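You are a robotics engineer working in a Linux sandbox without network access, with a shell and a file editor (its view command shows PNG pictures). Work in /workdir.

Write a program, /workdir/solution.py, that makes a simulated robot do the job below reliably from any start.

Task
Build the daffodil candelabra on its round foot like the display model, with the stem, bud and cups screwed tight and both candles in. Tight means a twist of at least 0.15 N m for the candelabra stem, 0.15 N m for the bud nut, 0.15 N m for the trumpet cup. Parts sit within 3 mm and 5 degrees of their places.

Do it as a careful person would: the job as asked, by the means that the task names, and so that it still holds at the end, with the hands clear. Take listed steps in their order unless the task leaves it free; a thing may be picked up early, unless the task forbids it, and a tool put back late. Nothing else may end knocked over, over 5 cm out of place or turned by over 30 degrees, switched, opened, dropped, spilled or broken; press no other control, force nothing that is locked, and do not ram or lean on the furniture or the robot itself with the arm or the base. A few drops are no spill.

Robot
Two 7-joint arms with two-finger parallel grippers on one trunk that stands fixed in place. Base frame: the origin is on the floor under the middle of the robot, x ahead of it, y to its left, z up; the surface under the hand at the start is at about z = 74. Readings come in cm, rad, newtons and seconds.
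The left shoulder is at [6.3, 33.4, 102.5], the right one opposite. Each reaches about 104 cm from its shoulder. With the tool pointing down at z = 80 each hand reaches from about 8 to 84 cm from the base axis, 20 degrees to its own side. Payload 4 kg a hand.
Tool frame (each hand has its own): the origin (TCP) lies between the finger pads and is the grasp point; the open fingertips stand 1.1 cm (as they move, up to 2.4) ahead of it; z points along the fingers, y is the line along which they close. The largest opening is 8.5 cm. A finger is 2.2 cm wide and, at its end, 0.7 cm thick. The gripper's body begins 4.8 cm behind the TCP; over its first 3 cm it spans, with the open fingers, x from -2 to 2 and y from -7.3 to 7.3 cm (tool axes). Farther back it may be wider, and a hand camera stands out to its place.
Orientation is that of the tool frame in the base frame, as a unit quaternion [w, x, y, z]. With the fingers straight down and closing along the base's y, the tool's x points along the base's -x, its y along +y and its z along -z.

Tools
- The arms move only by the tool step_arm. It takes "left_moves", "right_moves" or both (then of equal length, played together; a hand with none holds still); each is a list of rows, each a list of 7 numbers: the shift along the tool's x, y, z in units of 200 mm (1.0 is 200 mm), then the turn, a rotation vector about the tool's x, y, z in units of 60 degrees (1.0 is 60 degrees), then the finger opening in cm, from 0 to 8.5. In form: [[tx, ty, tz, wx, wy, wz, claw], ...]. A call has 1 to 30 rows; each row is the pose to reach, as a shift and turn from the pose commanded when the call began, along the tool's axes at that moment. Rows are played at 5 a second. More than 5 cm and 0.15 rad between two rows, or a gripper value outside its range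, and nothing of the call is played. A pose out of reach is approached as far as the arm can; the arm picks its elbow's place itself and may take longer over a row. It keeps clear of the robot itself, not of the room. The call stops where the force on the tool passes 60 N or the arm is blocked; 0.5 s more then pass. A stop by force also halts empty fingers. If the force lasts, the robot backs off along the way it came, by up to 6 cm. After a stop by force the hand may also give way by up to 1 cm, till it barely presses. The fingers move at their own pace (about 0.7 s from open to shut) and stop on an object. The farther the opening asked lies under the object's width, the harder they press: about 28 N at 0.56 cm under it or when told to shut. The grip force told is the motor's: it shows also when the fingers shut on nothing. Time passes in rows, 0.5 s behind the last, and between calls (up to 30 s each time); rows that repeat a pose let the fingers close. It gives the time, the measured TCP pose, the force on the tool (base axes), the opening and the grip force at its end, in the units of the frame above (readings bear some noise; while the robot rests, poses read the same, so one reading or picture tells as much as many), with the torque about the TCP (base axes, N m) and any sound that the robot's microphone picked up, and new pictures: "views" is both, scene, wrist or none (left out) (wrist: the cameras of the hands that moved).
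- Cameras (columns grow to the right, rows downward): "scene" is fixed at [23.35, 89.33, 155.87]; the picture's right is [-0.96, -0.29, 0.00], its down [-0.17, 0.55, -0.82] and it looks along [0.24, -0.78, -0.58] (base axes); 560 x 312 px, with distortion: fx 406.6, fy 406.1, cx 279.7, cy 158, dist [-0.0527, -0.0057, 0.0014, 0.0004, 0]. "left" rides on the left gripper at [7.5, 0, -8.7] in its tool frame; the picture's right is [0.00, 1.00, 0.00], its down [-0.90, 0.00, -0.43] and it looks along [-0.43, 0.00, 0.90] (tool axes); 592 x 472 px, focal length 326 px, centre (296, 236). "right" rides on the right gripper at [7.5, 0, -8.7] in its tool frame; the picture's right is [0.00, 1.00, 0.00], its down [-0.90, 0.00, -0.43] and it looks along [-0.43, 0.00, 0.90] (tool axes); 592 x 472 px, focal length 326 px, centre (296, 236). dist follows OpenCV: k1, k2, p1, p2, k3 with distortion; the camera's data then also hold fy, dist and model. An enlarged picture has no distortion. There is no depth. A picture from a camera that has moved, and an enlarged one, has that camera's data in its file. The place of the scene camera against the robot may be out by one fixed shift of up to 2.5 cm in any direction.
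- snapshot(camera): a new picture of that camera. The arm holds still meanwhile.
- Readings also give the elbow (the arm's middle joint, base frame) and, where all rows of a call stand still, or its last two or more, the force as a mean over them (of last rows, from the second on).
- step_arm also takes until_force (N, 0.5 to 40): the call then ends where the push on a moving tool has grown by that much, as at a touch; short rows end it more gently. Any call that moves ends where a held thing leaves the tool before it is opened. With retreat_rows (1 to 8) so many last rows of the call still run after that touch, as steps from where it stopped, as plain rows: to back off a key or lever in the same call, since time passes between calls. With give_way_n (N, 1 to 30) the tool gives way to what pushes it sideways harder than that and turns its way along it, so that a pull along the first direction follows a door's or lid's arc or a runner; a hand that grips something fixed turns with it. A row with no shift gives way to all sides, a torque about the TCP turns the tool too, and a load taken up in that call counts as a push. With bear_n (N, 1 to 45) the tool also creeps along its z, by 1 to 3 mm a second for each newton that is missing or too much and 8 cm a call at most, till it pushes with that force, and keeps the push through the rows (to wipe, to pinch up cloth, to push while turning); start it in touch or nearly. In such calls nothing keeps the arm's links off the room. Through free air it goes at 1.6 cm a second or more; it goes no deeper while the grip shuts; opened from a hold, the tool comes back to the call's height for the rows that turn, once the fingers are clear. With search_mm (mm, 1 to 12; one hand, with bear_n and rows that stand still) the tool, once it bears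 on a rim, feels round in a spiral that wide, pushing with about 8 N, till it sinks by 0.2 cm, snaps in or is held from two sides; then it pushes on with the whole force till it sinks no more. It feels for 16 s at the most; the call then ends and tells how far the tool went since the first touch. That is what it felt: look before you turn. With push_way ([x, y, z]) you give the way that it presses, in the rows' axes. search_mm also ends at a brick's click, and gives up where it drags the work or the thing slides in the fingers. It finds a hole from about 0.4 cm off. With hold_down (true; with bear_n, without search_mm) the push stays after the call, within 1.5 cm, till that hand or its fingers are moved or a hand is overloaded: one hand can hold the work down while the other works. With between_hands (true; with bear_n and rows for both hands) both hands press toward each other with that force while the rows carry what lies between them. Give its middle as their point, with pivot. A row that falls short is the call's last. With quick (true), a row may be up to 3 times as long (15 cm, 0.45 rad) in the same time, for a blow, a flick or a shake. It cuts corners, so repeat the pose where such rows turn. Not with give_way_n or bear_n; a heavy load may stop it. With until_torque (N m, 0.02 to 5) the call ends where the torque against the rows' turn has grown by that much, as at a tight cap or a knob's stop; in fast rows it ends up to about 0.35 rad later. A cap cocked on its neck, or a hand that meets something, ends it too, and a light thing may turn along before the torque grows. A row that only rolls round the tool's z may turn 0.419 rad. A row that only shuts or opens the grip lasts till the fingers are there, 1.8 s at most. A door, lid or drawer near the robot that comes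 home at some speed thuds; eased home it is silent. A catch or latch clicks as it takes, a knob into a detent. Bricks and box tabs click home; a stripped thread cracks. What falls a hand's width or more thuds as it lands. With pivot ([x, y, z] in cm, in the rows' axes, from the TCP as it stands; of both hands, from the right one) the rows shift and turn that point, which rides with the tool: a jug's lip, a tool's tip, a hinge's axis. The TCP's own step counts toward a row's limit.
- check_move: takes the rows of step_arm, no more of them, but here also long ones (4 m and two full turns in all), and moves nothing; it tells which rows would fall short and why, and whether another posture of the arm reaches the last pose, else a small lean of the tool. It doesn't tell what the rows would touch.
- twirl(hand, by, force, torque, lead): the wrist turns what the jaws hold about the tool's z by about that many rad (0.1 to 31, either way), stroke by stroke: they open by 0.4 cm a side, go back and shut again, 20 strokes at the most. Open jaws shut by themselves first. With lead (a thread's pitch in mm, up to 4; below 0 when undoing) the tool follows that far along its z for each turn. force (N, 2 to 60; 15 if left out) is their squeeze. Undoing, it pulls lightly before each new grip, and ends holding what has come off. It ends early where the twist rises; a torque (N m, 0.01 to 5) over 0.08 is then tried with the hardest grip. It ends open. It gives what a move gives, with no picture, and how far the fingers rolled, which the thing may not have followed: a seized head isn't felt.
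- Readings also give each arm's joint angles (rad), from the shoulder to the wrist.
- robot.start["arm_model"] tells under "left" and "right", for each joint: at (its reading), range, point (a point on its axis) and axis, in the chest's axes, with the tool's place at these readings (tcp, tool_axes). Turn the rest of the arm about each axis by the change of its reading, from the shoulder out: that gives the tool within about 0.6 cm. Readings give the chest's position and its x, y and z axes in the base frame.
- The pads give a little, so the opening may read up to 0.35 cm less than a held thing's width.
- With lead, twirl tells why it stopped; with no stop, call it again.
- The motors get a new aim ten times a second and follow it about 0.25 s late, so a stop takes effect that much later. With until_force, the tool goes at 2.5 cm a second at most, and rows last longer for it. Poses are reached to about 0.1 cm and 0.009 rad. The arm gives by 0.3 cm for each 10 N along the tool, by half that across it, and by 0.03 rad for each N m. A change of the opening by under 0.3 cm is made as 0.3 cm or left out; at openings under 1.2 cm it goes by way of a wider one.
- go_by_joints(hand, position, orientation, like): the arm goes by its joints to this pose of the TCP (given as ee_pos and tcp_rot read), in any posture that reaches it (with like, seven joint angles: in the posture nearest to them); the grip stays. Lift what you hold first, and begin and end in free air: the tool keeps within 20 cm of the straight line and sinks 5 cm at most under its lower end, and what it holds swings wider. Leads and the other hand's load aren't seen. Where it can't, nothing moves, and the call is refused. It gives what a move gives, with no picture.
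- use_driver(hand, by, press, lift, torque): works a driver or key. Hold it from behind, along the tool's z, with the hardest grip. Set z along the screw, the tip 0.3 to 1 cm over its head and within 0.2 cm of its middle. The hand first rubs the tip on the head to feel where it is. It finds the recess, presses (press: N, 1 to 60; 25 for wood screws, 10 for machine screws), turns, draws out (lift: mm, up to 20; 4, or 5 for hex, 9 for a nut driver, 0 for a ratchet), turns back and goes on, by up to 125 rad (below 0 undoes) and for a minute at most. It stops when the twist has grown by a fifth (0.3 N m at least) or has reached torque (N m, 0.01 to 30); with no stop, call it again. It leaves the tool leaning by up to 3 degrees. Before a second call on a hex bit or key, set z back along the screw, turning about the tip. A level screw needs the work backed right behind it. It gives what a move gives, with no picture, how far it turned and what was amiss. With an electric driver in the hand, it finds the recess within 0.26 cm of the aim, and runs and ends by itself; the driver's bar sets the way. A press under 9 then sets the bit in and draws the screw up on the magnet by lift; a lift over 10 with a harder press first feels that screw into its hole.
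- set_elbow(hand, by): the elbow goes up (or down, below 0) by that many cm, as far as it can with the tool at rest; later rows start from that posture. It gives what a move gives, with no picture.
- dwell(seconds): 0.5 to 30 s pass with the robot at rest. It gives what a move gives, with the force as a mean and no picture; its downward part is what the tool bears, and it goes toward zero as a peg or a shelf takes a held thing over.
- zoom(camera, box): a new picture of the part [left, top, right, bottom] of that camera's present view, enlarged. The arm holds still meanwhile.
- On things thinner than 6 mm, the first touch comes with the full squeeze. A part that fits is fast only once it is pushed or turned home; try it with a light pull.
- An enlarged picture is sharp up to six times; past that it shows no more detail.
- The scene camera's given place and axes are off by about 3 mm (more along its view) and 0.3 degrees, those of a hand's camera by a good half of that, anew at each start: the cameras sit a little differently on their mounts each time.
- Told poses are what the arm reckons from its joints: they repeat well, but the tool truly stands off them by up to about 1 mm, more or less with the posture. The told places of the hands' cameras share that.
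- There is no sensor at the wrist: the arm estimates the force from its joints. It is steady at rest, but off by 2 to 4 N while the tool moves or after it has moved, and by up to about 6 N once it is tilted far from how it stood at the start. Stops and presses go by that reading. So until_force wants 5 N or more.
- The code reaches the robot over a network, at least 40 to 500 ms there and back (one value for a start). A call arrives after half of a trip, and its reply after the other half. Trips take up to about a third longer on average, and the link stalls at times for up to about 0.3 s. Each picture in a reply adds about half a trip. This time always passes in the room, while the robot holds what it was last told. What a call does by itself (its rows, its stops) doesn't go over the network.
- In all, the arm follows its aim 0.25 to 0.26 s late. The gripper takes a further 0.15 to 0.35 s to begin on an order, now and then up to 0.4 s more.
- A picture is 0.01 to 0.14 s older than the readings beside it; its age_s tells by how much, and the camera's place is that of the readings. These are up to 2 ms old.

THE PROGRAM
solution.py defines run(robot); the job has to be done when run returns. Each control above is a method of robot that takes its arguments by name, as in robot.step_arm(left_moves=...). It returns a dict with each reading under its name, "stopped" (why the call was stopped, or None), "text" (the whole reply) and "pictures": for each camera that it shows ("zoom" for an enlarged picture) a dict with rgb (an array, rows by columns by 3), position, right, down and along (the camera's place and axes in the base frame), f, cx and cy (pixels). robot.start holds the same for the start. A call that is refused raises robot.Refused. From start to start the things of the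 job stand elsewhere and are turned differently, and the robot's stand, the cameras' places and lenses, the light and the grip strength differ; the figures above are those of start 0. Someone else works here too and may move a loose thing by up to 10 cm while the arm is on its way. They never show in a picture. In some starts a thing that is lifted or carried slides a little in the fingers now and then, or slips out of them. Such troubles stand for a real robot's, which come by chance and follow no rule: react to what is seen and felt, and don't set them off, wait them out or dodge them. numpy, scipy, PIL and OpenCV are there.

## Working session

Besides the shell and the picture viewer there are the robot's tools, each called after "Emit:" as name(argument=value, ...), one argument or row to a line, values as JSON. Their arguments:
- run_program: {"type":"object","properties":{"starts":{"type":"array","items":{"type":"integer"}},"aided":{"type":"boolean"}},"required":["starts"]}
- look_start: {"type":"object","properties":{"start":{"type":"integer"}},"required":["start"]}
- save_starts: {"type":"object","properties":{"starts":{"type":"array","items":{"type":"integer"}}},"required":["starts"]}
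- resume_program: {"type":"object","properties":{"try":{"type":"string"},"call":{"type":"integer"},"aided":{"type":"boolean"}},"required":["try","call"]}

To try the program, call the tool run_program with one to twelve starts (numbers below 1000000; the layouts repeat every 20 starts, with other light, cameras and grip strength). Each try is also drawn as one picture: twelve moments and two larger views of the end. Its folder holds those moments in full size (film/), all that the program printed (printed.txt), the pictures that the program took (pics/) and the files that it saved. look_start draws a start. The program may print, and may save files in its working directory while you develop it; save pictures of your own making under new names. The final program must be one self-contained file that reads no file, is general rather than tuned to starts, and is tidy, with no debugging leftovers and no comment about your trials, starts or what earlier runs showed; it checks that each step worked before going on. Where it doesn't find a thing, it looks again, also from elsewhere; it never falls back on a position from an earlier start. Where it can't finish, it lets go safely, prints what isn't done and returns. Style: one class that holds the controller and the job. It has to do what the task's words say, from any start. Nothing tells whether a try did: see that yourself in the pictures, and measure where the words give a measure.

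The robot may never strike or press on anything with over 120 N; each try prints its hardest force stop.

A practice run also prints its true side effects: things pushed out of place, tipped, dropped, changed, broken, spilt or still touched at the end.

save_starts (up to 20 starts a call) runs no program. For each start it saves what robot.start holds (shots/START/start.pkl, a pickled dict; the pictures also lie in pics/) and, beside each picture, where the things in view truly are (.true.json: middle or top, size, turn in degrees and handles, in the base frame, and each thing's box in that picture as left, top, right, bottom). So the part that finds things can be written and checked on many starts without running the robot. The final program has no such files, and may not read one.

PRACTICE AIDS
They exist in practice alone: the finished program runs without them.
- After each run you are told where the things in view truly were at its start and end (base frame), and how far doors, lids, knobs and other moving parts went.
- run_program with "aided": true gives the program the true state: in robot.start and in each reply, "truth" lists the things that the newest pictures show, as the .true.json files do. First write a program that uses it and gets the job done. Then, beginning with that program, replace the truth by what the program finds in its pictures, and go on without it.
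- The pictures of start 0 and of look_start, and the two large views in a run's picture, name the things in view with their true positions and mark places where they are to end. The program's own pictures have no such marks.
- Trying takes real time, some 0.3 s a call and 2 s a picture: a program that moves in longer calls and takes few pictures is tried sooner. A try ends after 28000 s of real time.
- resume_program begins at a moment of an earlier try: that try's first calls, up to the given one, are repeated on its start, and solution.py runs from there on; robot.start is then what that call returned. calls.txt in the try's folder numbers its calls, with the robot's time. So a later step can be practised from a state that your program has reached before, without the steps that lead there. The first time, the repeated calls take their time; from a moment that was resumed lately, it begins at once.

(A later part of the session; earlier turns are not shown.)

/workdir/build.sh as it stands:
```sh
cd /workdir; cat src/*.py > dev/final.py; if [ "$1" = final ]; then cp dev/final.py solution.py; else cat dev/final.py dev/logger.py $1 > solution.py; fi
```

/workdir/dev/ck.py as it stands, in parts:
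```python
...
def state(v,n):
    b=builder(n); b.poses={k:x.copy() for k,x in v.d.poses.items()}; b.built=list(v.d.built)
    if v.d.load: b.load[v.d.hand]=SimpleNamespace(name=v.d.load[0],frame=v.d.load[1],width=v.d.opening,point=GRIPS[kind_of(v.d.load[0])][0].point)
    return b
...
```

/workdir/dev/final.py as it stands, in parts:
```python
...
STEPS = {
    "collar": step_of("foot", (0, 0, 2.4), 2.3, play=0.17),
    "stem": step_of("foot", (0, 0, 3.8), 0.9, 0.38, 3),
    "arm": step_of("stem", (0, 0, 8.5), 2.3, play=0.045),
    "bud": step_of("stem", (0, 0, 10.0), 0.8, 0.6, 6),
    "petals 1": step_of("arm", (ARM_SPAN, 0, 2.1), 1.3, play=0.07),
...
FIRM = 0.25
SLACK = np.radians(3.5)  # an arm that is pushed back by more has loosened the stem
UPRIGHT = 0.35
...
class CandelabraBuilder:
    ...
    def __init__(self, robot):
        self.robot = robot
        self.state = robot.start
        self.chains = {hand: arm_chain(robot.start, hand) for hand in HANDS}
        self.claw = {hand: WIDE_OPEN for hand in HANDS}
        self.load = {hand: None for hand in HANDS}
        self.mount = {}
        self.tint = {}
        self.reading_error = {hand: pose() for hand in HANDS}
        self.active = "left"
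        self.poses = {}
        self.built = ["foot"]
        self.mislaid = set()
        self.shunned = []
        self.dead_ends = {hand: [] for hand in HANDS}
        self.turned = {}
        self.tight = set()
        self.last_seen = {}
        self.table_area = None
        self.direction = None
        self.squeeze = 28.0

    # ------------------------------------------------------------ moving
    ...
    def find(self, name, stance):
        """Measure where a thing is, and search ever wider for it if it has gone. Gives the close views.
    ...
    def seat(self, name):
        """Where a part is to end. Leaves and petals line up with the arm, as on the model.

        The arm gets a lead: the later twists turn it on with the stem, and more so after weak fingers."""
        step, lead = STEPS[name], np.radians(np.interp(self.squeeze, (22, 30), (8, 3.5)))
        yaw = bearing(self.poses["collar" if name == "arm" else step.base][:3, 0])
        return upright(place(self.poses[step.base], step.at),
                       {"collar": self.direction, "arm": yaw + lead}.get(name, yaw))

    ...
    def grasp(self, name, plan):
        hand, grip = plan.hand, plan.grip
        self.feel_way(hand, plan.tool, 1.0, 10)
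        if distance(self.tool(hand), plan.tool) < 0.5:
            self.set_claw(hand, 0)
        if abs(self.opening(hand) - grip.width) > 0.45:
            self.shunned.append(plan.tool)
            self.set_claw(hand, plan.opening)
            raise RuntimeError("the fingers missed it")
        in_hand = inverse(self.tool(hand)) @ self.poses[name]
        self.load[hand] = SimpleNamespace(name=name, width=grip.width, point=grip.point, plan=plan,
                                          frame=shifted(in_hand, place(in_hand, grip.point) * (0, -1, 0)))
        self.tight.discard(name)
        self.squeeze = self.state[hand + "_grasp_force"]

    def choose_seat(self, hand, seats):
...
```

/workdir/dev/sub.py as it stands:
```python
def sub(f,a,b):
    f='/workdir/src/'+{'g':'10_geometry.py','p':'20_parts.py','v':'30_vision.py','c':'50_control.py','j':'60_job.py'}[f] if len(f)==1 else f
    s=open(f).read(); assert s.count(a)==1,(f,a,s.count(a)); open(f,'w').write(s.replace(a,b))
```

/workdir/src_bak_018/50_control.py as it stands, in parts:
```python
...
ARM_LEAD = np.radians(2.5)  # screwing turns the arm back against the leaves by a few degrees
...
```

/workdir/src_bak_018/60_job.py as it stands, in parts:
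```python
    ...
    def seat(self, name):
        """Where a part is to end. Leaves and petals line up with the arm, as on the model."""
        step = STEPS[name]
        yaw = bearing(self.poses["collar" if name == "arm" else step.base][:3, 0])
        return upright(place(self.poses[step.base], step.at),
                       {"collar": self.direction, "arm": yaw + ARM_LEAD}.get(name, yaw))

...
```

Emit:
run_program(
  starts=[200,201,202,203,204,205,206,207,208,209],
  aided=false,
)

```text
start 200: the program ran to its end; ended at 1752 s after 1007 calls; force stops 0; side effects: none; picture: runs/035_start200/film.png
truly, at the start (base frame, cm): candelabra foot middle [37.6, -6.1, 76.3], turned 48.0 degrees; leaf collar middle [39.2, 6.5, 76.3], turned -20.0 degrees; candelabra arm middle [51.5, 18.5, 78.6], turned -75.0 degrees; petal ring middle [34.6, -25.0, 77.0], turned -97.0 degrees; lilac candle middle [60.3, -17.4, 79.8], turned -71.0 degrees; petal ring middle [33.5, -34.5, 77.0], turned -97.0 degrees; lilac candle middle [62.4, -23.6, 79.8], turned -71.0 degrees; candelabra stem middle [40.4, 23.2, 80.8], turned -75.0 degrees; bud nut middle [42.0, -47.0, 75.3], turned -10.0 degrees; trumpet cup middle [53.6, 0.1, 75.9], turned -36.0 degrees; trumpet cup middle [61.0, -37.0, 75.9], turned -158.0 degrees; parts board middle [47.1, 17.3, 76.4], turned -75.0 degrees; parts board middle [38.2, -32.5, 75.5], turned -97.0 degrees; finished display model middle [78.7, -10.0, 92.1], turned -112.0 degrees; candle block middle [61.4, -20.5, 75.3], turned -71.0 degrees; display riser middle [78.7, -10.0, 76.5], turned -112.0 degrees
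truly, at the end (base frame, cm): candelabra foot middle [37.6, -6.8, 76.3], turned 48.0 degrees; leaf collar middle [37.6, -6.9, 78.5], turned -16.0 degrees; candelabra arm middle [37.7, -6.8, 87.1], turned -17.0 degrees; petal ring middle [30.0, -4.5, 88.7], turned -17.0 degrees; lilac candle middle [30.0, -4.5, 95.1], turned -1.0 degrees; petal ring middle [45.3, -9.0, 88.7], turned -137.0 degrees; lilac candle middle [45.4, -9.1, 95.1], turned -40.0 degrees; candelabra stem middle [37.6, -6.8, 83.2], turned -131.0 degrees; bud nut middle [37.6, -6.8, 89.8], turned -55.0 degrees; trumpet cup middle [45.4, -9.1, 90.7], turned -67.0 degrees; trumpet cup middle [30.0, -4.5, 90.7], turned -127.0 degrees; parts board middle [38.3, -32.7, 75.5], turned -96.0 degrees; candle block middle [57.7, -27.2, 75.3], turned -75.0 degrees
bud: it is no longer where it was
stem: tightened with 0.26 N m
bud: tightened with 0.29 N m
petals 1: the candelabra is no longer where it was
cup 1: tightened with 0.31 N m
cup 2: tightened with 0.39 N m
The candelabra is built.

start 201: the program ran to its end; ended at 1772 s after 946 calls; force stops 0; side effects: none; picture: runs/035_start201/film.png
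truly, at the start (base frame, cm): candelabra foot middle [47.8, 5.9, 76.3], turned 81.0 degrees; leaf collar middle [24.9, 36.4, 76.1], turned 49.0 degrees; candelabra arm middle [50.7, 29.4, 78.6], turned -108.0 degrees; petal ring middle [31.3, -10.9, 77.0], turned -89.0 degrees; lilac candle middle [53.1, -6.1, 79.8], turned -76.0 degrees; petal ring middle [31.4, -20.4, 77.0], turned -89.0 degrees; lilac candle middle [54.7, -12.6, 79.8], turned -76.0 degrees; candelabra stem middle [43.9, 39.4, 80.8], turned -108.0 degrees; bud nut middle [52.8, -25.9, 75.2], turned -64.0 degrees; trumpet cup middle [39.1, -23.5, 77.3], turned 163.0 degrees; trumpet cup middle [29.6, 1.0, 75.9], turned 34.0 degrees; finished display model middle [71.5, -0.1, 92.1], turned -110.0 degrees; parts board middle [46.4, 30.8, 76.4], turned -108.0 degrees; parts board middle [35.9, -17.8, 75.5], turned -89.0 degrees; candle block middle [53.9, -9.3, 75.3], turned -76.0 degrees; display riser middle [71.5, -0.1, 76.5], turned -110.0 degrees
truly, at the end (base frame, cm): candelabra foot middle [47.7, 5.3, 76.3], turned 79.0 degrees; leaf collar middle [47.7, 5.2, 78.5], turned -48.0 degrees; candelabra arm middle [47.7, 5.3, 87.1], turned 133.0 degrees; petal ring middle [53.2, -0.5, 88.7], turned -107.0 degrees; lilac candle middle [53.2, -0.5, 95.1], turned -97.0 degrees; petal ring middle [42.3, 11.2, 88.7], turned -47.0 degrees; lilac candle middle [42.3, 11.2, 95.1], turned -70.0 degrees; candelabra stem middle [47.7, 5.3, 83.2], turned -166.0 degrees; bud nut middle [47.7, 5.3, 89.8], turned -35.0 degrees; trumpet cup middle [53.2, -0.5, 90.7], turned 146.0 degrees; trumpet cup middle [42.3, 11.2, 90.7], turned 45.0 degrees; parts board middle [46.4, 30.8, 76.4], turned -108.0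 degrees
collar: it slipped out of the fingers
stem: tightened with 0.24 N m
bud: tightened with 0.33 N m
cup 1: tightened with 0.46 N m
cup 2: tightened with 0.33 N m
The candelabra is built.

start 202: the program ran to its end; ended at 1598 s after 893 calls; force stops 0; side effects: none; picture: runs/035_start202/film.png
truly, at the start (base frame, cm): candelabra foot middle [51.4, 13.4, 76.3], turned -180.0 degrees; leaf collar middle [63.1, 9.2, 76.1], turned 92.0 degrees; candelabra arm middle [46.7, 34.4, 78.6], turned -93.0 degrees; petal ring middle [44.4, -10.5, 77.0], turned -109.0 degrees; lilac candle middle [68.7, -3.1, 79.8], turned -96.0 degrees; petal ring middle [41.2, -19.5, 77.0], turned -109.0 degrees; lilac candle middle [68.0, -9.7, 79.8], turned -96.0 degrees; candelabra stem middle [37.6, 42.5, 80.8], turned -93.0 degrees; bud nut middle [40.1, -33.1, 75.3], turned 29.0 degrees; trumpet cup middle [36.2, 6.0, 75.9], turned 160.0 degrees; trumpet cup middle [51.0, -14.1, 77.3], turned -96.0 degrees; parts board middle [42.2, 34.7, 76.4], turned -93.0 degrees; parts board middle [46.3, -18.6, 75.5], turned -109.0 degrees; finished display model middle [79.2, 20.5, 92.1], turned -93.0 degrees; candle block middle [68.3, -6.4, 75.3], turned -96.0 degrees; display riser middle [79.2, 20.5, 76.5], turned -93.0 degrees
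truly, at the end (base frame, cm): candelabra foot middle [57.5, 22.2, 76.3], turned 180.0 degrees; leaf collar middle [57.6, 22.2, 78.5], turned 180.0 degrees; candelabra arm middle [57.6, 22.3, 87.1], turned -180.0 degrees; petal ring middle [65.5, 22.3, 88.7], turned -120.0 degrees; lilac candle middle [65.6, 22.3, 95.1], turned -81.0 degrees; petal ring middle [49.6, 22.2, 88.7], turned -60.0 degrees; lilac candle middle [49.6, 22.2, 95.1], turned -60.0 degrees; candelabra stem middle [57.5, 22.2, 83.2], turned -143.0 degrees; bud nut middle [57.5, 22.2, 89.8], turned 16.0 degrees; trumpet cup middle [49.6, 22.2, 90.7], turned 159.0 degrees; trumpet cup middle [65.6, 22.3, 90.7], turned -137.0 degrees; parts board middle [42.2, 34.7, 76.4], turned -93.0 degrees
collar: it slipped out of the fingers
stem: it slipped out of the fingers
stem: tightened with 0.35 N m
bud: tightened with 0.33 N m
cup 1: tightened with 0.35 N m
cup 2: tightened with 0.41 N m
The candelabra is built.

start 203: the program ran to its end; ended at 1570 s after 936 calls; force stops 0; side effects: none; picture: runs/035_start203/film.png
truly, at the start (base frame, cm): candelabra foot middle [45.0, 2.3, 76.3], turned -6.0 degrees; leaf collar middle [32.1, 11.8, 76.1], turned -74.0 degrees; candelabra arm middle [46.8, 25.3, 78.6], turned -88.0 degrees; petal ring middle [35.2, -14.4, 77.0], turned -89.0 degrees; lilac candle middle [54.7, -17.8, 79.8], turned -85.0 degrees; petal ring middle [35.3, -23.9, 77.0], turned -89.0 degrees; lilac candle middle [55.3, -24.4, 79.8], turned -85.0 degrees; candelabra stem middle [37.1, 32.5, 80.8], turned -88.0 degrees; bud nut middle [54.9, -35.1, 75.2], turned 55.0 degrees; trumpet cup middle [54.4, -9.8, 75.9], turned 166.0 degrees; trumpet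 cup middle [27.8, -28.4, 75.9], turned -60.0 degrees; candle block middle [55.0, -21.1, 75.3], turned -85.0 degrees; parts board middle [42.3, 25.2, 76.4], turned -88.0 degrees; parts board middle [39.8, -21.4, 75.5], turned -89.0 degrees; finished display model middle [70.7, -5.5, 92.1], turned -110.0 degrees; display riser middle [70.7, -5.5, 76.5], turned -110.0 degrees
truly, at the end (base frame, cm): candelabra foot middle [45.0, 2.4, 76.3], turned -7.0 degrees; leaf collar middle [45.1, 2.4, 78.5], turned -17.0 degrees; candelabra arm middle [45.1, 2.4, 87.1], turned -18.0 degrees; petal ring middle [52.6, 0.0, 88.7], turned -138.0 degrees; lilac candle middle [37.5, 4.9, 95.1], turned -37.0 degrees; petal ring middle [37.5, 4.9, 88.7], turned -18.0 degrees; lilac candle middle [52.7, 0.0, 95.1], turned -55.0 degrees; candelabra stem middle [45.0, 2.4, 83.2], turned -143.0 degrees; bud nut middle [45.0, 2.4, 89.8], turned -154.0 degrees; trumpet cup middle [37.5, 4.9, 90.7], turned 139.0 degrees; trumpet cup middle [52.7, 0.0, 90.7], turned -81.0 degrees; parts board middle [42.3, 25.2, 76.4], turned -88.0 degrees; candle block middle [55.0, -21.1, 75.3], turned -85.0 degrees
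stem: tightened with 0.28 N m
bud: tightened with 0.27 N m
cup 1: tightened with 0.43 N m
cup 2: tightened with 0.41 N m
The candelabra is built.

start 204: the program ran to its end; ended at 1516 s after 926 calls; force stops 0; side effects: none; picture: runs/035_start204/film.png
truly, at the start (base frame, cm): candelabra foot middle [51.9, 2.2, 76.3], turned 95.0 degrees; leaf collar middle [35.4, 25.9, 77.5], turned -45.0 degrees; candelabra arm middle [41.3, 32.4, 78.6], turned -79.0 degrees; petal ring middle [29.8, -4.3, 77.0], turned -94.0 degrees; lilac candle middle [56.4, -10.7, 79.8], turned -98.0 degrees; petal ring middle [29.1, -13.8, 77.0], turned -94.0 degrees; lilac candle middle [55.5, -17.2, 79.8], turned -98.0 degrees; bud nut middle [46.6, -16.6, 75.3], turned -69.0 degrees; trumpet cup middle [23.1, -21.5, 75.9], turned -100.0 degrees; trumpet cup middle [36.8, 7.1, 75.9], turned 73.0 degrees; finished display model middle [70.1, -0.9, 92.1], turned -78.0 degrees; parts board middle [36.9, 31.5, 76.4], turned -79.0 degrees; candle block middle [55.9, -13.9, 75.3], turned -98.0 degrees; display riser middle [70.1, -0.9, 76.5], turned -78.0 degrees; parts board middle [33.8, -11.6, 75.5], turned -94.0 degrees
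truly, at the end (base frame, cm): candelabra foot middle [52.2, 1.2, 76.3], turned 95.0 degrees; leaf collar middle [52.2, 1.2, 78.5], turned -32.0 degrees; candelabra arm middle [52.2, 1.2, 87.1], turned -31.0 degrees; petal ring middle [45.4, 5.3, 88.7], turned -92.0 degrees; lilac candle middle [59.1, -3.0, 95.1], turned -92.0 degrees; petal ring middle [59.0, -2.9, 88.7], turned 29.0 degrees; lilac candle middle [45.4, 5.4, 95.1], turned -80.0 degrees; candelabra stem middle [52.2, 1.2, 83.2], turned -175.0 degrees; bud nut middle [52.2, 1.2, 89.8], turned -97.0 degrees; trumpet cup middle [45.4, 5.4, 90.7], turned -142.0 degrees; trumpet cup middle [59.1, -3.0, 90.7], turned -43.0 degrees; parts board middle [36.9, 31.5, 76.4], turned -79.0 degrees
stem: tightened with 0.23 N m
bud: tightened with 0.27 N m
cup 1: tightened with 0.32 N m
cup 2: tightened with 0.32 N m
The candelabra is built.

start 205: the program ran to its end; ended at 1693 s after 919 calls; force stops 0; side effects: none; picture: runs/035_start205/film.png
truly, at the start (base frame, cm): candelabra foot middle [39.3, 12.3, 76.3], turned 86.0 degrees; leaf collar middle [37.2, 50.4, 76.1], turned -166.0 degrees; candelabra arm middle [43.8, 36.3, 78.6], turned -90.0 degrees; petal ring middle [40.4, -1.8, 77.0], turned -94.0 degrees; lilac candle middle [60.1, -2.5, 79.8], turned -58.0 degrees; petal ring middle [39.8, -11.3, 77.0], turned -94.0 degrees; lilac candle middle [63.6, -8.0, 79.8], turned -58.0 degrees; candelabra stem middle [34.3, 43.8, 80.8], turned -90.0 degrees; bud nut middle [48.4, -22.6, 75.3], turned -76.0 degrees; trumpet cup middle [58.1, 6.8, 75.9], turned -136.0 degrees; trumpet cup middle [33.0, -14.8, 75.9], turned -148.0 degrees; parts board middle [44.5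, -9.1, 75.5], turned -94.0 degrees; candle block middle [61.8, -5.3, 75.3], turned -58.0 degrees; finished display model middle [75.1, 19.9, 92.1], turned -107.0 degrees; parts board middle [39.3, 36.3, 76.4], turned -90.0 degrees
truly, at the end (base frame, cm): candelabra foot middle [39.1, 12.1, 76.3], turned 84.0 degrees; leaf collar middle [39.2, 12.1, 78.5], turned 177.0 degrees; candelabra arm middle [39.2, 12.1, 87.1], turned -178.0 degrees; petal ring middle [31.2, 11.9, 88.7], turned -58.0 degrees; lilac candle middle [47.2, 12.3, 95.1], turned -55.0 degrees; petal ring middle [47.2, 12.3, 88.7], turned -59.0 degrees; lilac candle middle [31.2, 11.9, 95.1], turned -12.0 degrees; candelabra stem middle [39.1, 12.1, 83.2], turned -164.0 degrees; bud nut middle [39.1, 12.1, 89.8], turned -81.0 degrees; trumpet cup middle [47.2, 12.4, 90.7], turned -155.0 degrees; trumpet cup middle [31.2, 11.9, 90.7], turned 174.0 degrees; parts board middle [39.3, 36.3, 76.4], turned -90.0 degrees; finished display model middle [75.1, 19.9, 92.1], turned -107.0 degrees
stem: tightened with 0.19 N m
bud: tightened with 0.27 N m
cup 1: tightened with 0.33 N m
cup 2: tightened with 0.30 N m
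The candelabra is built.

start 206: the program ran to its end; ended at 1567 s after 916 calls; force stops 0; side effects: none; picture: runs/035_start206/film.png
truly, at the start (base frame, cm): candelabra foot middle [29.9, -6.8, 76.3], turned 120.0 degrees; leaf collar middle [53.7, -3.5, 76.1], turned 79.0 degrees; candelabra arm middle [49.5, 19.6, 78.6], turned -118.0 degrees; petal ring middle [33.7, -26.2, 77.0], turned -88.0 degrees; lilac candle middle [52.0, -17.7, 79.8], turned -84.0 degrees; petal ring middle [34.0, -35.7, 77.0], turned -88.0 degrees; lilac candle middle [52.7, -24.3, 79.8], turned -84.0 degrees; candelabra stem middle [44.7, 30.7, 80.8], turned -118.0 degrees; bud nut middle [62.4, -23.8, 75.2], turned 25.0 degrees; trumpet cup middle [44.1, -46.2, 75.9], turned -140.0 degrees; trumpet cup middle [46.7, -32.9, 77.3], turned 169.0 degrees; finished display model middle [73.1, -6.9, 92.1], turned -92.0 degrees; parts board middle [38.4, -33.1, 75.5], turned -88.0 degrees; parts board middle [45.5, 21.7, 76.4], turned -118.0 degrees; candle block middle [52.4, -21.0, 75.3], turned -84.0 degrees; display riser middle [73.1, -6.9, 76.5], turned -92.0 degrees
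truly, at the end (base frame, cm): candelabra foot middle [29.6, -7.5, 76.3], turned 120.0 degrees; leaf collar middle [29.5, -7.4, 78.5], turned -16.0 degrees; candelabra arm middle [29.6, -7.5, 87.1], turned 166.0 degrees; petal ring middle [37.3, -9.4, 88.7], turned -74.0 degrees; lilac candle middle [37.4, -9.4, 95.1], turned -62.0 degrees; petal ring middle [21.8, -5.5, 88.7], turned 46.0 degrees; lilac candle middle [21.8, -5.5, 95.1], turned -36.0 degrees; candelabra stem middle [29.6, -7.5, 83.2], turned 168.0 degrees; bud nut middle [29.6, -7.5, 89.8], turned 20.0 degrees; trumpet cup middle [37.3, -9.4, 90.7], turned -44.0 degrees; trumpet cup middle [21.8, -5.5, 90.7], turned -143.0 degrees; parts board middle [38.4, -33.1, 75.5], turned -88.0 degrees; candle block middle [52.4, -21.0, 75.3], turned -84.0 degrees; parts board middle [45.5, 21.7, 76.4], turned -118.0 degrees
stem: tightened with 0.26 N m
bud: tightened with 0.27 N m
cup 1: tightened with 0.31 N m
cup 2: tightened with 0.39 N m
The candelabra is built.

start 207: the program ran to its end; ended at 1416 s after 910 calls; force stops 0; side effects: none; picture: runs/035_start207/film.png
truly, at the start (base frame, cm): candelabra foot middle [45.0, -1.6, 76.3], turned -29.0 degrees; leaf collar middle [26.8, -11.6, 76.1], turned 19.0 degrees; candelabra arm middle [39.4, 20.5, 78.6], turned -105.0 degrees; petal ring middle [34.5, -22.0, 77.0], turned -90.0 degrees; lilac candle middle [60.4, -13.4, 79.8], turned -84.0 degrees; petal ring middle [34.5, -31.5, 77.0], turned -90.0 degrees; lilac candle middle [61.1, -19.9, 79.8], turned -84.0 degrees; candelabra stem middle [32.2, 30.1, 80.8], turned -105.0 degrees; bud nut middle [47.2, -31.2, 76.7], turned 151.0 degrees; trumpet cup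 middle [57.3, 3.1, 75.9], turned 11.0 degrees; trumpet cup middle [27.5, -20.2, 75.9], turned -4.0 degrees; parts board middle [39.0, -29.0, 75.5], turned -90.0 degrees; candle block middle [60.7, -16.6, 75.3], turned -84.0 degrees; finished display model middle [72.7, -4.4, 92.1], turned -90.0 degrees; parts board middle [35.1, 21.6, 76.4], turned -105.0 degrees; display riser middle [72.7, -4.4, 76.5], turned -90.0 degrees
truly, at the end (base frame, cm): candelabra foot middle [44.9, -2.3, 76.3], turned -32.0 degrees; leaf collar middle [45.0, -2.2, 78.5], turned 12.0 degrees; candelabra arm middle [44.9, -2.3, 87.1], turned 14.0 degrees; petal ring middle [52.7, -0.3, 88.7], turned -106.0 degrees; lilac candle middle [52.6, -0.2, 95.1], turned -98.0 degrees; petal ring middle [37.2, -4.2, 88.7], turned -106.0 degrees; lilac candle middle [37.2, -4.2, 95.1], turned -41.0 degrees; candelabra stem middle [44.9, -2.3, 83.2], turned -168.0 degrees; bud nut middle [44.9, -2.3, 89.8], turned -135.0 degrees; trumpet cup middle [37.1, -4.2, 90.7], turned -58.0 degrees; trumpet cup middle [52.6, -0.3, 90.7], turned -46.0 degrees; parts board middle [39.0, -29.0, 75.5], turned -90.0 degrees
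stem: tightened with 0.36 N m
bud: tightened with 0.39 N m
cup 1: tightened with 0.35 N m
cup 2: tightened with 0.35 N m
The candelabra is built.

start 208: the program ran to its end; ended at 1425 s after 904 calls; force stops 0; side effects: none; picture: runs/035_start208/film.png
truly, at the start (base frame, cm): candelabra foot middle [59.0, 14.5, 76.3], turned -171.0 degrees; leaf collar middle [27.7, -3.2, 76.1], turned -150.0 degrees; candelabra arm middle [43.2, 16.9, 78.6], turned -93.0 degrees; petal ring middle [26.4, -20.8, 77.0], turned -78.0 degrees; lilac candle middle [49.2, -22.7, 79.8], turned -80.0 degrees; petal ring middle [28.4, -30.1, 77.0], turned -78.0 degrees; lilac candle middle [50.3, -29.2, 79.8], turned -80.0 degrees; candelabra stem middle [34.1, 24.9, 80.8], turned -93.0 degrees; bud nut middle [50.0, -37.1, 75.2], turned 85.0 degrees; trumpet cup middle [50.3, -5.8, 75.9], turned -12.0 degrees; trumpet cup middle [53.2, -11.7, 75.9], turned -67.0 degrees; candle block middle [49.7, -26.0, 75.3], turned -80.0 degrees; finished display model middle [69.7, -15.7, 92.1], turned -91.0 degrees; parts board middle [38.7, 17.2, 76.4], turned -93.0 degrees; parts board middle [32.3, -26.8, 75.5], turned -78.0 degrees; display riser middle [69.7, -15.7, 76.5], turned -91.0 degrees
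truly, at the end (base frame, cm): candelabra foot middle [59.6, 15.4, 76.3], turned -171.0 degrees; leaf collar middle [59.6, 15.5, 78.5], turned 179.0 degrees; candelabra arm middle [59.6, 15.4, 87.1], turned -1.0 degrees; petal ring middle [51.6, 15.4, 88.7], turned 0.0 degrees; lilac candle middle [51.7, 15.4, 95.1], turned -54.0 degrees; petal ring middle [67.7, 15.3, 88.7], turned 60.0 degrees; lilac candle middle [67.6, 15.3, 95.1], turned -43.0 degrees; candelabra stem middle [59.6, 15.4, 83.2], turned -171.0 degrees; bud nut middle [59.6, 15.4, 89.8], turned 58.0 degrees; trumpet cup middle [51.6, 15.4, 90.7], turned -25.0 degrees; trumpet cup middle [67.6, 15.3, 90.7], turned -64.0 degrees; candle block middle [49.7, -26.0, 75.3], turned -80.0 degrees; finished display model middle [69.7, -15.7, 92.1], turned -91.0 degrees
stem: tightened with 0.32 N m
bud: tightened with 0.29 N m
cup 1: tightened with 0.51 N m
cup 2: tightened with 0.42 N m
The candelabra is built.

start 209: the program ran to its end; ended at 1685 s after 945 calls; force stops 0; side effects: none; picture: runs/035_start209/film.png
truly, at the start (base frame, cm): candelabra foot middle [33.3, -1.8, 76.3], turned 102.0 degrees; leaf collar middle [48.4, -2.5, 76.1], turned 36.0 degrees; candelabra arm middle [44.2, 26.1, 78.6], turned -70.0 degrees; petal ring middle [31.8, -17.7, 77.0], turned -86.0 degrees; lilac candle middle [51.5, -19.3, 79.8], turned -71.0 degrees; petal ring middle [32.4, -27.2, 77.0], turned -86.0 degrees; lilac candle middle [53.6, -25.6, 79.8], turned -71.0 degrees; candelabra stem middle [32.7, 29.9, 80.8], turned -70.0 degrees; bud nut middle [58.1, -10.4, 75.2], turned 166.0 degrees; trumpet cup middle [40.7, -17.1, 77.3], turned -86.0 degrees; trumpet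 cup middle [60.3, -20.0, 75.9], turned 91.0 degrees; candle block middle [52.5, -22.5, 75.3], turned -71.0 degrees; finished display model middle [69.6, 10.7, 92.1], turned -67.0 degrees; parts board middle [36.7, -24.4, 75.5], turned -86.0 degrees; parts board middle [40.0, 24.6, 76.4], turned -70.0 degrees; display riser middle [69.6, 10.7, 76.5], turned -67.0 degrees
truly, at the end (base frame, cm): candelabra foot middle [32.6, -2.8, 76.3], turned 100.0 degrees; leaf collar middle [32.7, -2.8, 78.5], turned -18.0 degrees; candelabra arm middle [32.6, -2.8, 87.1], turned -16.0 degrees; petal ring middle [25.0, -0.5, 88.7], turned -15.0 degrees; lilac candle middle [40.2, -5.1, 95.1], turned -38.0 degrees; petal ring middle [40.3, -5.0, 88.7], turned -76.0 degrees; lilac candle middle [24.9, -0.5, 95.1], turned -25.0 degrees; candelabra stem middle [32.6, -2.8, 83.2], turned -127.0 degrees; bud nut middle [32.6, -2.8, 89.8], turned -99.0 degrees; trumpet cup middle [40.3, -5.1, 90.7], turned -90.0 degrees; trumpet cup middle [24.9, -0.5, 90.7], turned 117.0 degrees; candle block middle [52.5, -22.4, 75.3], turned -71.0 degrees; parts board middle [39.9, 24.6, 76.4], turned -70.0 degrees; parts board middle [36.7, -24.4, 75.5], turned -86.0 degrees
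stem: tightened with 0.22 N m
bud: tightened with 0.31 N m
cup 1: tightened with 0.38 N m
cup 2: tightened with 0.34 N m
The candelabra is built.
```

```bash
cd /workdir && ls runs/035_start205 runs/035_start205/film && cat dev/tight.py && head -c 600 runs/035_start205/printed.txt
```

```text
runs/035_start205:
calls.txt
film
film.png
pics
printed.txt
solution.py

runs/035_start205/film:
00_0s.png
01_66s.png
02_130s.png
03_186s.png
04_284s.png
05_394s.png
06_604s.png
07_826s.png
08_1021s.png
09_1196s.png
10_1479s.png
11_1693s.png
"""past-seat angles and drift from an aided run"""
import sys,glob,pickle,re,numpy as np
N={'foot':'candelabra foot','collar':'leaf collar','stem':'candelabra stem','arm':'candelabra arm','bud':'bud nut','cup':'trumpet cup'}
def get(tr,k,near=None):
    c=[t for t in tr if t['name']==N[k] and (near is None or np.linalg.norm(np.array(t['centre'][:2])-near[:2])<3.5)]
    return c[0] if c else None
for r in sys.argv[1:]:
    fs=sorted(glob.glob(r+'/v*.pkl')); V=[(f.split('/')[-1],pickle.load(open(f,'rb'))) for f in fs]; V=[(f,d) for f,d in V if d['truth']]
    out=[]
    for name,base in(('stem','foot'),('bud','stem'),('cup 1','arm'),('cup 2','arm')):
        k=name.split()[0]; idx=[i for i,(f,d) in enumerate(V) if f.endswith('screw_'+name.replace(' ','')+'.pkl')]
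        if not idx: continue
        def rel(i,step):
            while 0<=i<len(V):
                d=V[i][1]; a=get(d['truth'],k,d['poses'][name][:3,3]); b=get(d['truth'],base); f=get(d['truth'],'foot'); m=get(d['truth'],'arm'); c=get(d['truth'],'collar')
                if a and b and f and c and m or (a and b and f and k=='stem'): return a['yaw']-b['yaw'],np.array(f['centre'][:2]),f['yaw'],(m['yaw']-c['yaw']) if k!='stem' else 0
                i+=step
        a=rel(idx[0]-1,-1); b=rel(idx[-1]+1,1); e=rel(len(V)-1,-1)
        if not b: continue
        w=lambda x:(x+180)%360-180
        out.append(f"{name}: past {-w(b[0]-a[0]):3.0f}/{-w(e[0]-a[0]):3.0f} foot {np.linalg.norm(b[1]-a[1]):.1f},{w(b[2]-a[2]):3.0f} arm {w(b[3]-a[3]):3.0f}")
    print(r[-7:].rjust(8),' | '.join(out))
stem: tightened with 0.19 N m
bud: tightened with 0.27 N m
cup 1: tightened with 0.33 N m
cup 2: tightened with 0.30 N m
The candelabra is built.
```

View /workdir/runs/035_start205/film.png

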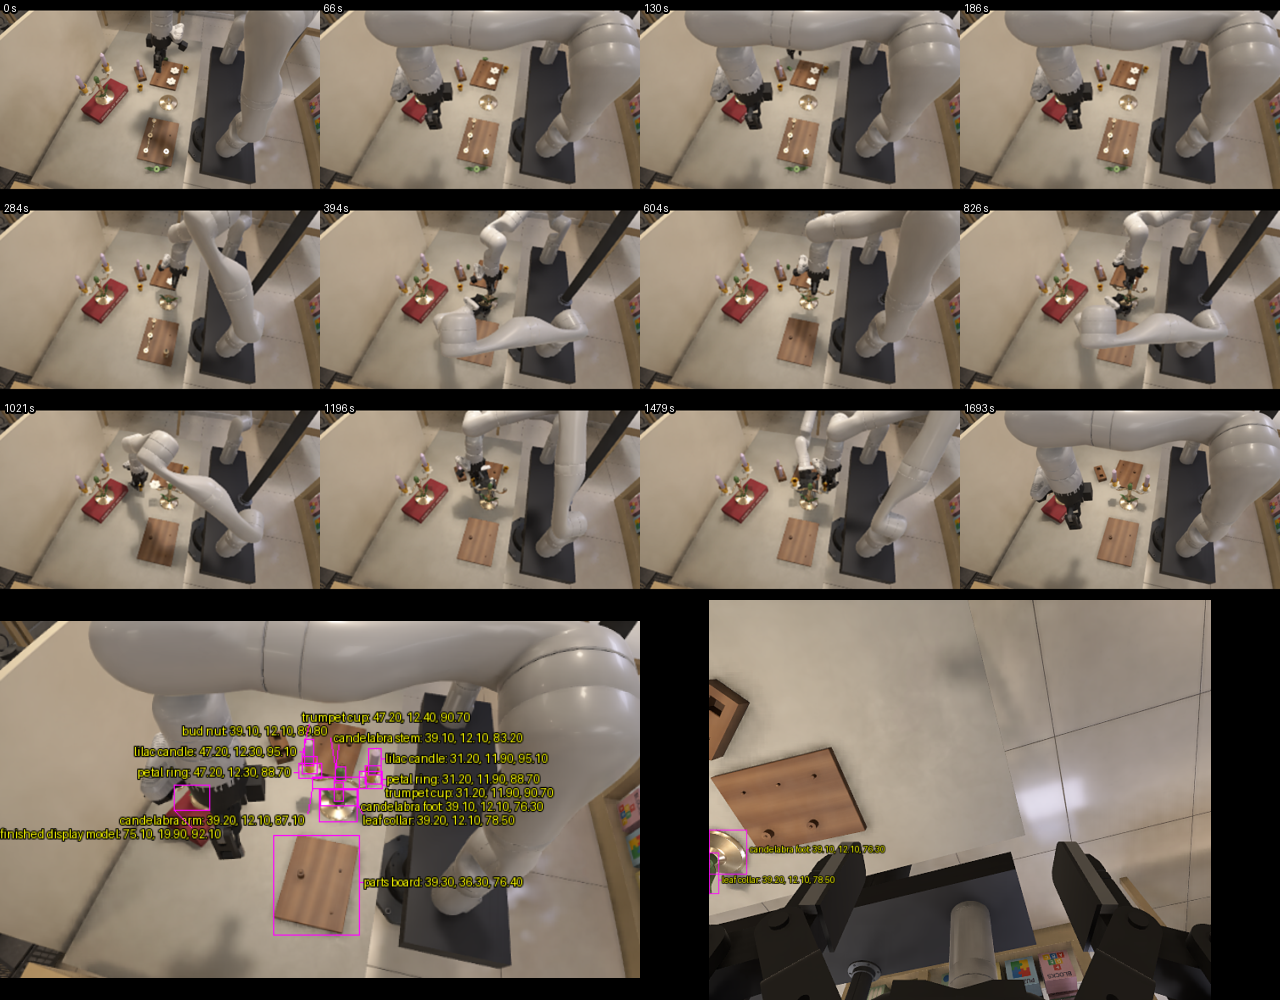

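```bash
cd /workdir && cat > dev/skewfit.py <<'E'
import sys,glob,re,numpy as np,subprocess
runs=sorted(r for r in glob.glob('runs/0[2-3][0-9]_start*') if int(r[5:8])>=22 and int(r[5:8])<35)
for r in runs:
    try: L=open(r+'/log.txt').read()
    except: continue
    if 'END cpu' not in L or '=========== install stem' not in L or '=========== install candle 2' not in L: continue
    def sect(a,b): 
        i=L.find('=========== install '+a); j=L.find('=========== install '+b,i+1); return L[i:j]
    st=sect('stem','arm'); bud=sect('bud','petals 1')
    tw=[float(x) for x in re.findall(r'twist (-?[\d.]+) gentle True',st)]
    tb=[float(x) for x in re.findall(r'twist (-?[\d.]+) gentle True',bud)]
    g=[float(x) for x in re.findall(r'pick -> w [\d.]+ grip ([\d.]+)',sect('arm','bud'))]
    gs=[float(x) for x in re.findall(r'pick -> w [\d.]+ grip ([\d.]+)',st)]
    sk=[(float(a)-float(b)+90)%180-90 for a,b in re.findall(r'true arm.*?y(-?[\d.]+) t\d+ collar.*?y(-?[\d.]+) t',L)]
    if not sk or not g: continue
    print(r[5:],'grip',gs[-1:],g[-1],'skew',sk[0],sk[-1],'turn',sk[-1]-sk[0],'stem',tw,'bud',tb[-4:])
E
python dev/skewfit.py
```

```text
022_start107 grip [24.0] 23.4 skew 7.0 3.0 turn -4.0 stem [0.12, 0.14, 0.25, 0.17, 0.21, 0.08, 0.13, 0.25] bud [0.09, 0.15, 0.3, 0.22]
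022_start110 grip [28.0] 27.6 skew 5.0 0.0 turn -5.0 stem [0.07, 0.23, 0.35] bud [0.0, 0.42, 0.35]
022_start112 grip [39.2] 39.3 skew 3.0 -3.0 turn -6.0 stem [0.31, 0.29] bud [0.01, 0.14, 0.36, 0.46]
022_start114 grip [41.9] 41.8 skew 3.0 -2.0 turn -5.0 stem [-0.12, 0.28, 0.25] bud [0.14, 0.25, 0.41]
022_start115 grip [43.1] 43.7 skew 3.0 0.0 turn -3.0 stem [0.03, 0.35, 0.37] bud [-0.05, 0.25, 0.37]
022_start116 grip [27.9] 27.5 skew 5.0 1.0 turn -4.0 stem [0.14, 0.15, 0.09, 0.11, 0.17, 0.27, 0.33] bud [0.29, 0.21, 0.2, 0.09]
022_start118 grip [22.5] 22.7 skew 8.0 5.0 turn -3.0 stem [0.24, 0.2, 0.15, 0.2, 0.15, 0.22, 0.2, 0.14] bud [0.24, 0.24, 0.23, 0.28]
022_start119 grip [21.9] 22.0 skew 8.0 3.0 turn -5.0 stem [0.0, 0.01, 0.08, -0.08, 0.17, 0.16, 0.07, 0.19, 0.18] bud [0.1, 0.17, 0.13, 0.2]
022_start128 grip [24.9] 25.0 skew 6.0 1.0 turn -5.0 stem [0.15, 0.1, 0.14, 0.11, 0.15, 0.16, 0.1, 0.09] bud [0.17, 0.19, 0.16, 0.18]
022_start133 grip [22.2] 21.4 skew 8.0 4.0 turn -4.0 stem [0.17, 0.16, 0.11, 0.08, 0.18, 0.21, 0.17, 0.19] bud [0.22, 0.24, 0.21, 0.17]
022_start149 grip [31.2] 30.7 skew 3.0 0.0 turn -3.0 stem [0.08, 0.27, 0.15, 0.16, 0.17, 0.23, 0.19, 0.13] bud [0.25, 0.19, 0.26, 0.27]
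027_start135 grip [35.7] 35.6 skew 4.0 1.0 turn -3.0 stem [0.12, 0.2, 0.17, 0.22, 0.23, 0.23, 0.16, 0.29] bud [0.27, 0.27]
027_start140 grip [37.4] 36.6 skew 3.0 -2.0 turn -5.0 stem [0.0, 0.26, 0.22, 0.18, 0.14, 0.21, 0.22, 0.15] bud [0.4, 0.36]
027_start141 grip [27.6] 27.8 skew 6.0 4.0 turn -2.0 stem [-0.12, 0.3, 0.18, -0.08, 0.15] bud [0.14, 0.15, 0.33, 0.27]
027_start143 grip [42.5] 42.9 skew 3.0 1.0 turn -2.0 stem [0.07, 0.28, 0.21, 0.32] bud [0.36, 0.3]
027_start144 grip [40.7] 41.5 skew 3.0 1.0 turn -2.0 stem [0.09, 0.29, 0.34] bud [0.23, 0.24, 0.21, 0.32]
027_start145 grip [27.8] 28.4 skew 5.0 -1.0 turn -6.0 stem [0.2, 0.16, 0.14, 0.19, 0.12, 0.17] bud [0.2, 0.22, 0.14, 0.22]
027_start146 grip [32.1] 31.9 skew 3.0 -1.0 turn -4.0 stem [0.08, 0.23, 0.33] bud [0.02, 0.31, 0.44]
027_start147 grip [27.7] 27.5 skew 5.0 0.0 turn -5.0 stem [0.07, 0.09, 0.23, 0.27, 0.22, 0.2, 0.27] bud [0.19, 0.19, 0.12, 0.16]
027_start151 grip [40.8] 40.8 skew 4.0 2.0 turn -2.0 stem [0.06, 0.37, 0.29] bud [-0.02, 0.14, 0.17, 0.36]
027_start157 grip [44.0] 43.3 skew 4.0 2.0 turn -2.0 stem [0.07, 0.02, 0.25, 0.36] bud [0.06, 0.23, 0.47]
027_start158 grip [19.5] 19.4 skew 8.0 3.0 turn -5.0 stem [0.1, 0.13, 0.2] bud [0.17, 0.19, 0.11, 0.11]
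029_start142 grip [33.9] 33.7 skew 3.0 -1.0 turn -4.0 stem [0.13, 0.34, 0.21, 0.43] bud [-0.05, 0.46, 0.31, 0.4]
034_start160 grip [42.6] 42.8 skew 3.0 -3.0 turn -6.0 stem [0.44, 0.33] bud [0.08, 0.14, 0.33, 0.75]
034_start161 grip [24.9] 25.4 skew 6.0 5.0 turn -1.0 stem [0.19, 0.04, 0.09, 0.11, -0.09, 0.2, 0.18, 0.06, 0.26] bud [0.18, 0.26, 0.21, 0.3]
034_start162 grip [22.8] 22.6 skew 8.0 3.0 turn -5.0 stem [0.13, 0.12, 0.35, 0.24, 0.25] bud [0.36, 0.1, 0.15, 0.22]
034_start163 grip [38.6] 39.0 skew 4.0 -5.0 turn -9.0 stem [0.39, 0.37] bud [0.11, 0.3, 0.25, 0.36]
034_start164 grip [30.7] 31.0 skew 4.0 -1.0 turn -5.0 stem [0.15, 0.23, 0.25, 0.27] bud [0.19, 0.33, 0.4]
034_start165 grip [21.9] 21.6 skew 8.0 2.0 turn -6.0 stem [0.19, 0.2, 0.25, 0.14, 0.15, 0.11, 0.21, 0.2, 0.18] bud [0.12, 0.2, 0.19, 0.2]
034_start166 grip [40.1] 40.1 skew 3.0 1.0 turn -2.0 stem [0.04, 0.26, 0.32, 0.22] bud [0.01, 0.18, 0.37, 0.46]
034_start168 grip [32.8] 32.9 skew 3.0 -1.0 turn -4.0 stem [0.07, 0.19, 0.32, 0.28] bud [-0.14, 0.16, 0.31, 0.37]
034_start169 grip [40.5] 41.7 skew 3.0 2.0 turn -1.0 stem [0.03, 0.38, 0.26, 0.35] bud [0.21, 0.18, 0.43]
034_start171 grip [28.6] 29.1 skew 4.0 1.0 turn -3.0 stem [0.1, 0.24, 0.12, 0.21, 0.14, 0.12, 0.24, 0.23] bud [0.2, 0.32, 0.38]
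034_start173 grip [35.6] 35.9 skew 4.0 1.0 turn -3.0 stem [0.1, 0.25, 0.2, 0.07, 0.17] bud [0.28, 0.13, 0.24, 0.37]
034_start178 grip [40.8] 40.8 skew 3.0 -1.0 turn -4.0 stem [0.15, 0.29, 0.24, 0.2, 0.2, 0.12, 0.23] bud [0.12, 0.23, 0.44]
```

```bash
cd /workdir && python - <<'E'
exec(open('/workdir/dev/sub.py').read())
sub('j','''        """Where a part is to end. Leaves and petals line up with the arm, as on the model.

        The arm gets a lead: the later twists turn it on with the stem, and more so after weak fingers."""
        step, lead = STEPS[name], np.radians(np.interp(self.squeeze, (22, 30), (8, 3.5)))
''','''        """Where a part is to end. Leaves and petals line up with the arm, as on the model."""
        step = STEPS[name]
''')
sub('j','"arm": yaw + lead}','"arm": yaw + ARM_LEAD}')
sub('j','''        self.squeeze = self.state[hand + "_grasp_force"]
''','')
sub('c','''        self.squeeze = 28.0
''','')
sub('c','''SLACK = np.radians(3.5)''','''ARM_LEAD = np.radians(4.5)  # the later twists turn the arm on with the stem by about so much
SLACK = np.radians(3.5)''')
E
grep -n "squeeze" src/*.py; python dev/tight.py runs/027_start158 runs/022_start119 runs/022_start133 runs/022_start118 runs/022_start107 runs/022_start128 runs/034_start165 runs/034_start162 runs/034_start161; cat runs/027_start158/printed.txt; grep -E "stroke ->.*gentle True|====" runs/027_start158/log.txt | cut -c1-70
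```

```text
 tart158 stem: past   9/ 13 foot 0.3,  0 arm   0 | bud: past  12/ 12 foot 0.4,  1 arm  -4 | cup 1: past  19/ 19 foot 0.2,  0 arm  -2 | cup 2: past  19/ 19 foot 0.3,  0 arm   1
 tart119 stem: past   9/ 12 foot 0.3,  0 arm   0 | bud: past  13/ 13 foot 0.3,  0 arm  -4 | cup 1: past  22/ 21 foot 0.3,  0 arm   1 | cup 2: past  18/ 18 foot 0.3,  0 arm  -1
 tart133 stem: past  11/ 13 foot 0.1,  0 arm   0 | bud: past  16/ 15 foot 0.0, -1 arm  -3 | cup 1: past  18/ 17 foot 0.1,  1 arm   2 | cup 2: past  18/ 18 foot 0.0,  0 arm  -2
 tart118 stem: past  12/ 14 foot 0.2,  0 arm   0 | bud: past  17/ 17 foot 0.3,  0 arm  -3 | cup 1: past  20/ 21 foot 0.1,  0 arm  -2 | cup 2: past  22/ 22 foot 0.1,  0 arm   0
 tart107 stem: past  10/ 13 foot 0.2, -1 arm   0 | bud: past  14/ 14 foot 0.1,  0 arm  -1 | cup 1: past  20/ 19 foot 0.2,  1 arm  -1 | cup 2: past  21/ 21 foot 0.2, -1 arm  -1
 tart128 stem: past   8/ 13 foot 0.1,  0 arm   0 | bud: past  14/ 13 foot 0.2,  0 arm  -3 | cup 1: past  16/ 15 foot 0.3, -1 arm   0 | cup 2: past  20/ 20 foot 0.3,  0 arm  -1
 tart165 stem: past   9/ 13 foot 0.1,  0 arm   0 | bud: past  17/ 16 foot 0.1,  0 arm  -4 | cup 1: past  17/ 18 foot 0.1,  0 arm  -1 | cup 2: past  19/ 19 foot 0.3, -1 arm  -2
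 tart162 stem: past   9/ 13 foot 0.3,  1 arm   0 | bud: past  17/ 17 foot 0.2,  0 arm  -5 | cup 1: past  20/ 21 foot 0.4, -1 arm  -1 | cup 2: past  23/ 24 foot 0.2,  0 arm   0
 tart161 stem: past  12/ 12 foot 0.3, -1 arm   0 | bud: past  15/ 15 foot 0.3,  0 arm  -1 | cup 1: past  16/ 16 foot 0.3, -1 arm   0 | cup 2: past  20/ 20 foot 0.2,  0 arm   0
The candelabra is built.
  76.5 #26 persist =========== stand_up bud
 147.8 #67 persist =========== stand_up cup 1
 155.6 #73 persist =========== stand_up cup 2
 168.5 #81 persist =========== make_room foot
 179.9 #89 persist =========== install collar
 264.9 #124 persist =========== install stem
 467.4 #247   stroke -> 70 twist 0.10 gentle True holder [45.88 13.05 
 479.2 #251   stroke -> 70 twist 0.13 gentle True holder [45.88 13.06 
 490.3 #256   stroke -> 36 twist 0.20 gentle True holder [45.88 13.07 
 515.7 #270 persist =========== install arm
 569.0 #305 persist =========== install bud
 817.8 #430   stroke -> 87 twist 0.15 gentle True holder [46.   13.28 
 825.6 #436   stroke -> 8 twist 0.14 gentle True holder [46.   13.29 7
 833.1 #441   stroke -> 15 twist 0.18 gentle True holder [46.   13.29 
 841.2 #447   stroke -> 11 twist 0.20 gentle True holder [46.   13.3  
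 849.4 #453   stroke -> 8 twist 0.17 gentle True holder [46.01 13.31 7
 857.8 #459   stroke -> 14 twist 0.19 gentle True holder [46.01 13.32 
 864.9 #464   stroke -> 11 twist 0.11 gentle True holder [46.01 13.32 
 872.2 #469   stroke -> 15 twist 0.11 gentle True holder [46.01 13.32 
 897.7 #485 persist =========== install petals 1
 954.6 #524 persist =========== install cup 1
1139.0 #617   stroke -> 97 twist 0.10 gentle True holder [45.88 13.84 
1148.2 #622   stroke -> 36 twist 0.31 gentle True holder [45.88 13.85 
1156.2 #628   stroke -> 5 twist 0.26 gentle True holder [45.88 13.86 7
1182.3 #645 persist =========== install petals 2
1245.7 #684 persist =========== install cup 2
1456.5 #784   stroke -> 97 twist 0.06 gentle True holder [46.13 13.68 
1464.9 #790   stroke -> 12 twist 0.23 gentle True holder [46.13 13.7  
1473.2 #795   stroke -> 21 twist 0.23 gentle True holder [46.13 13.71 
1482.7 #801   stroke -> 21 twist 0.33 gentle True holder [46.13 13.72 
1507.4 #817 persist =========== install candle 1
1575.4 #856 persist =========== install candle 2
1658.4 #896 persist =========== install candle 1
```

```bash
cd /workdir && rm -rf src_bak_036 && cp -r src src_bak_036 && OMP_NUM_THREADS=1 timeout 500 python dev/fake.py 5 2>&1 | tail -3; bash build.sh final; diff runs/035_start205/solution.py solution.py
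```

```text
  97.3 #103  pick RAISED RuntimeError('the fingers missed it')
 108.6 #118  pick RAISED RuntimeError('the fingers missed it')
 120.1 #133  pick RAISED RuntimeError('the fingers missed it')
669a670
> ARM_LEAD = np.radians(4.5)  # the later twists turn the arm on with the stem by about so much
721d721
<         self.squeeze = 28.0
1251,1254c1251,1252
<         """Where a part is to end. Leaves and petals line up with the arm, as on the model.
< 
<         The arm gets a lead: the later twists turn it on with the stem, and more so after weak fingers."""
<         step, lead = STEPS[name], np.radians(np.interp(self.squeeze, (22, 30), (8, 3.5)))
---
>         """Where a part is to end. Leaves and petals line up with the arm, as on the model."""
>         step = STEPS[name]
1257c1255
<                        {"collar": self.direction, "arm": yaw + lead}.get(name, yaw))
---
>                        {"collar": self.direction, "arm": yaw + ARM_LEAD}.get(name, yaw))
1522d1519
<         self.squeeze = self.state[hand + "_grasp_force"]
```

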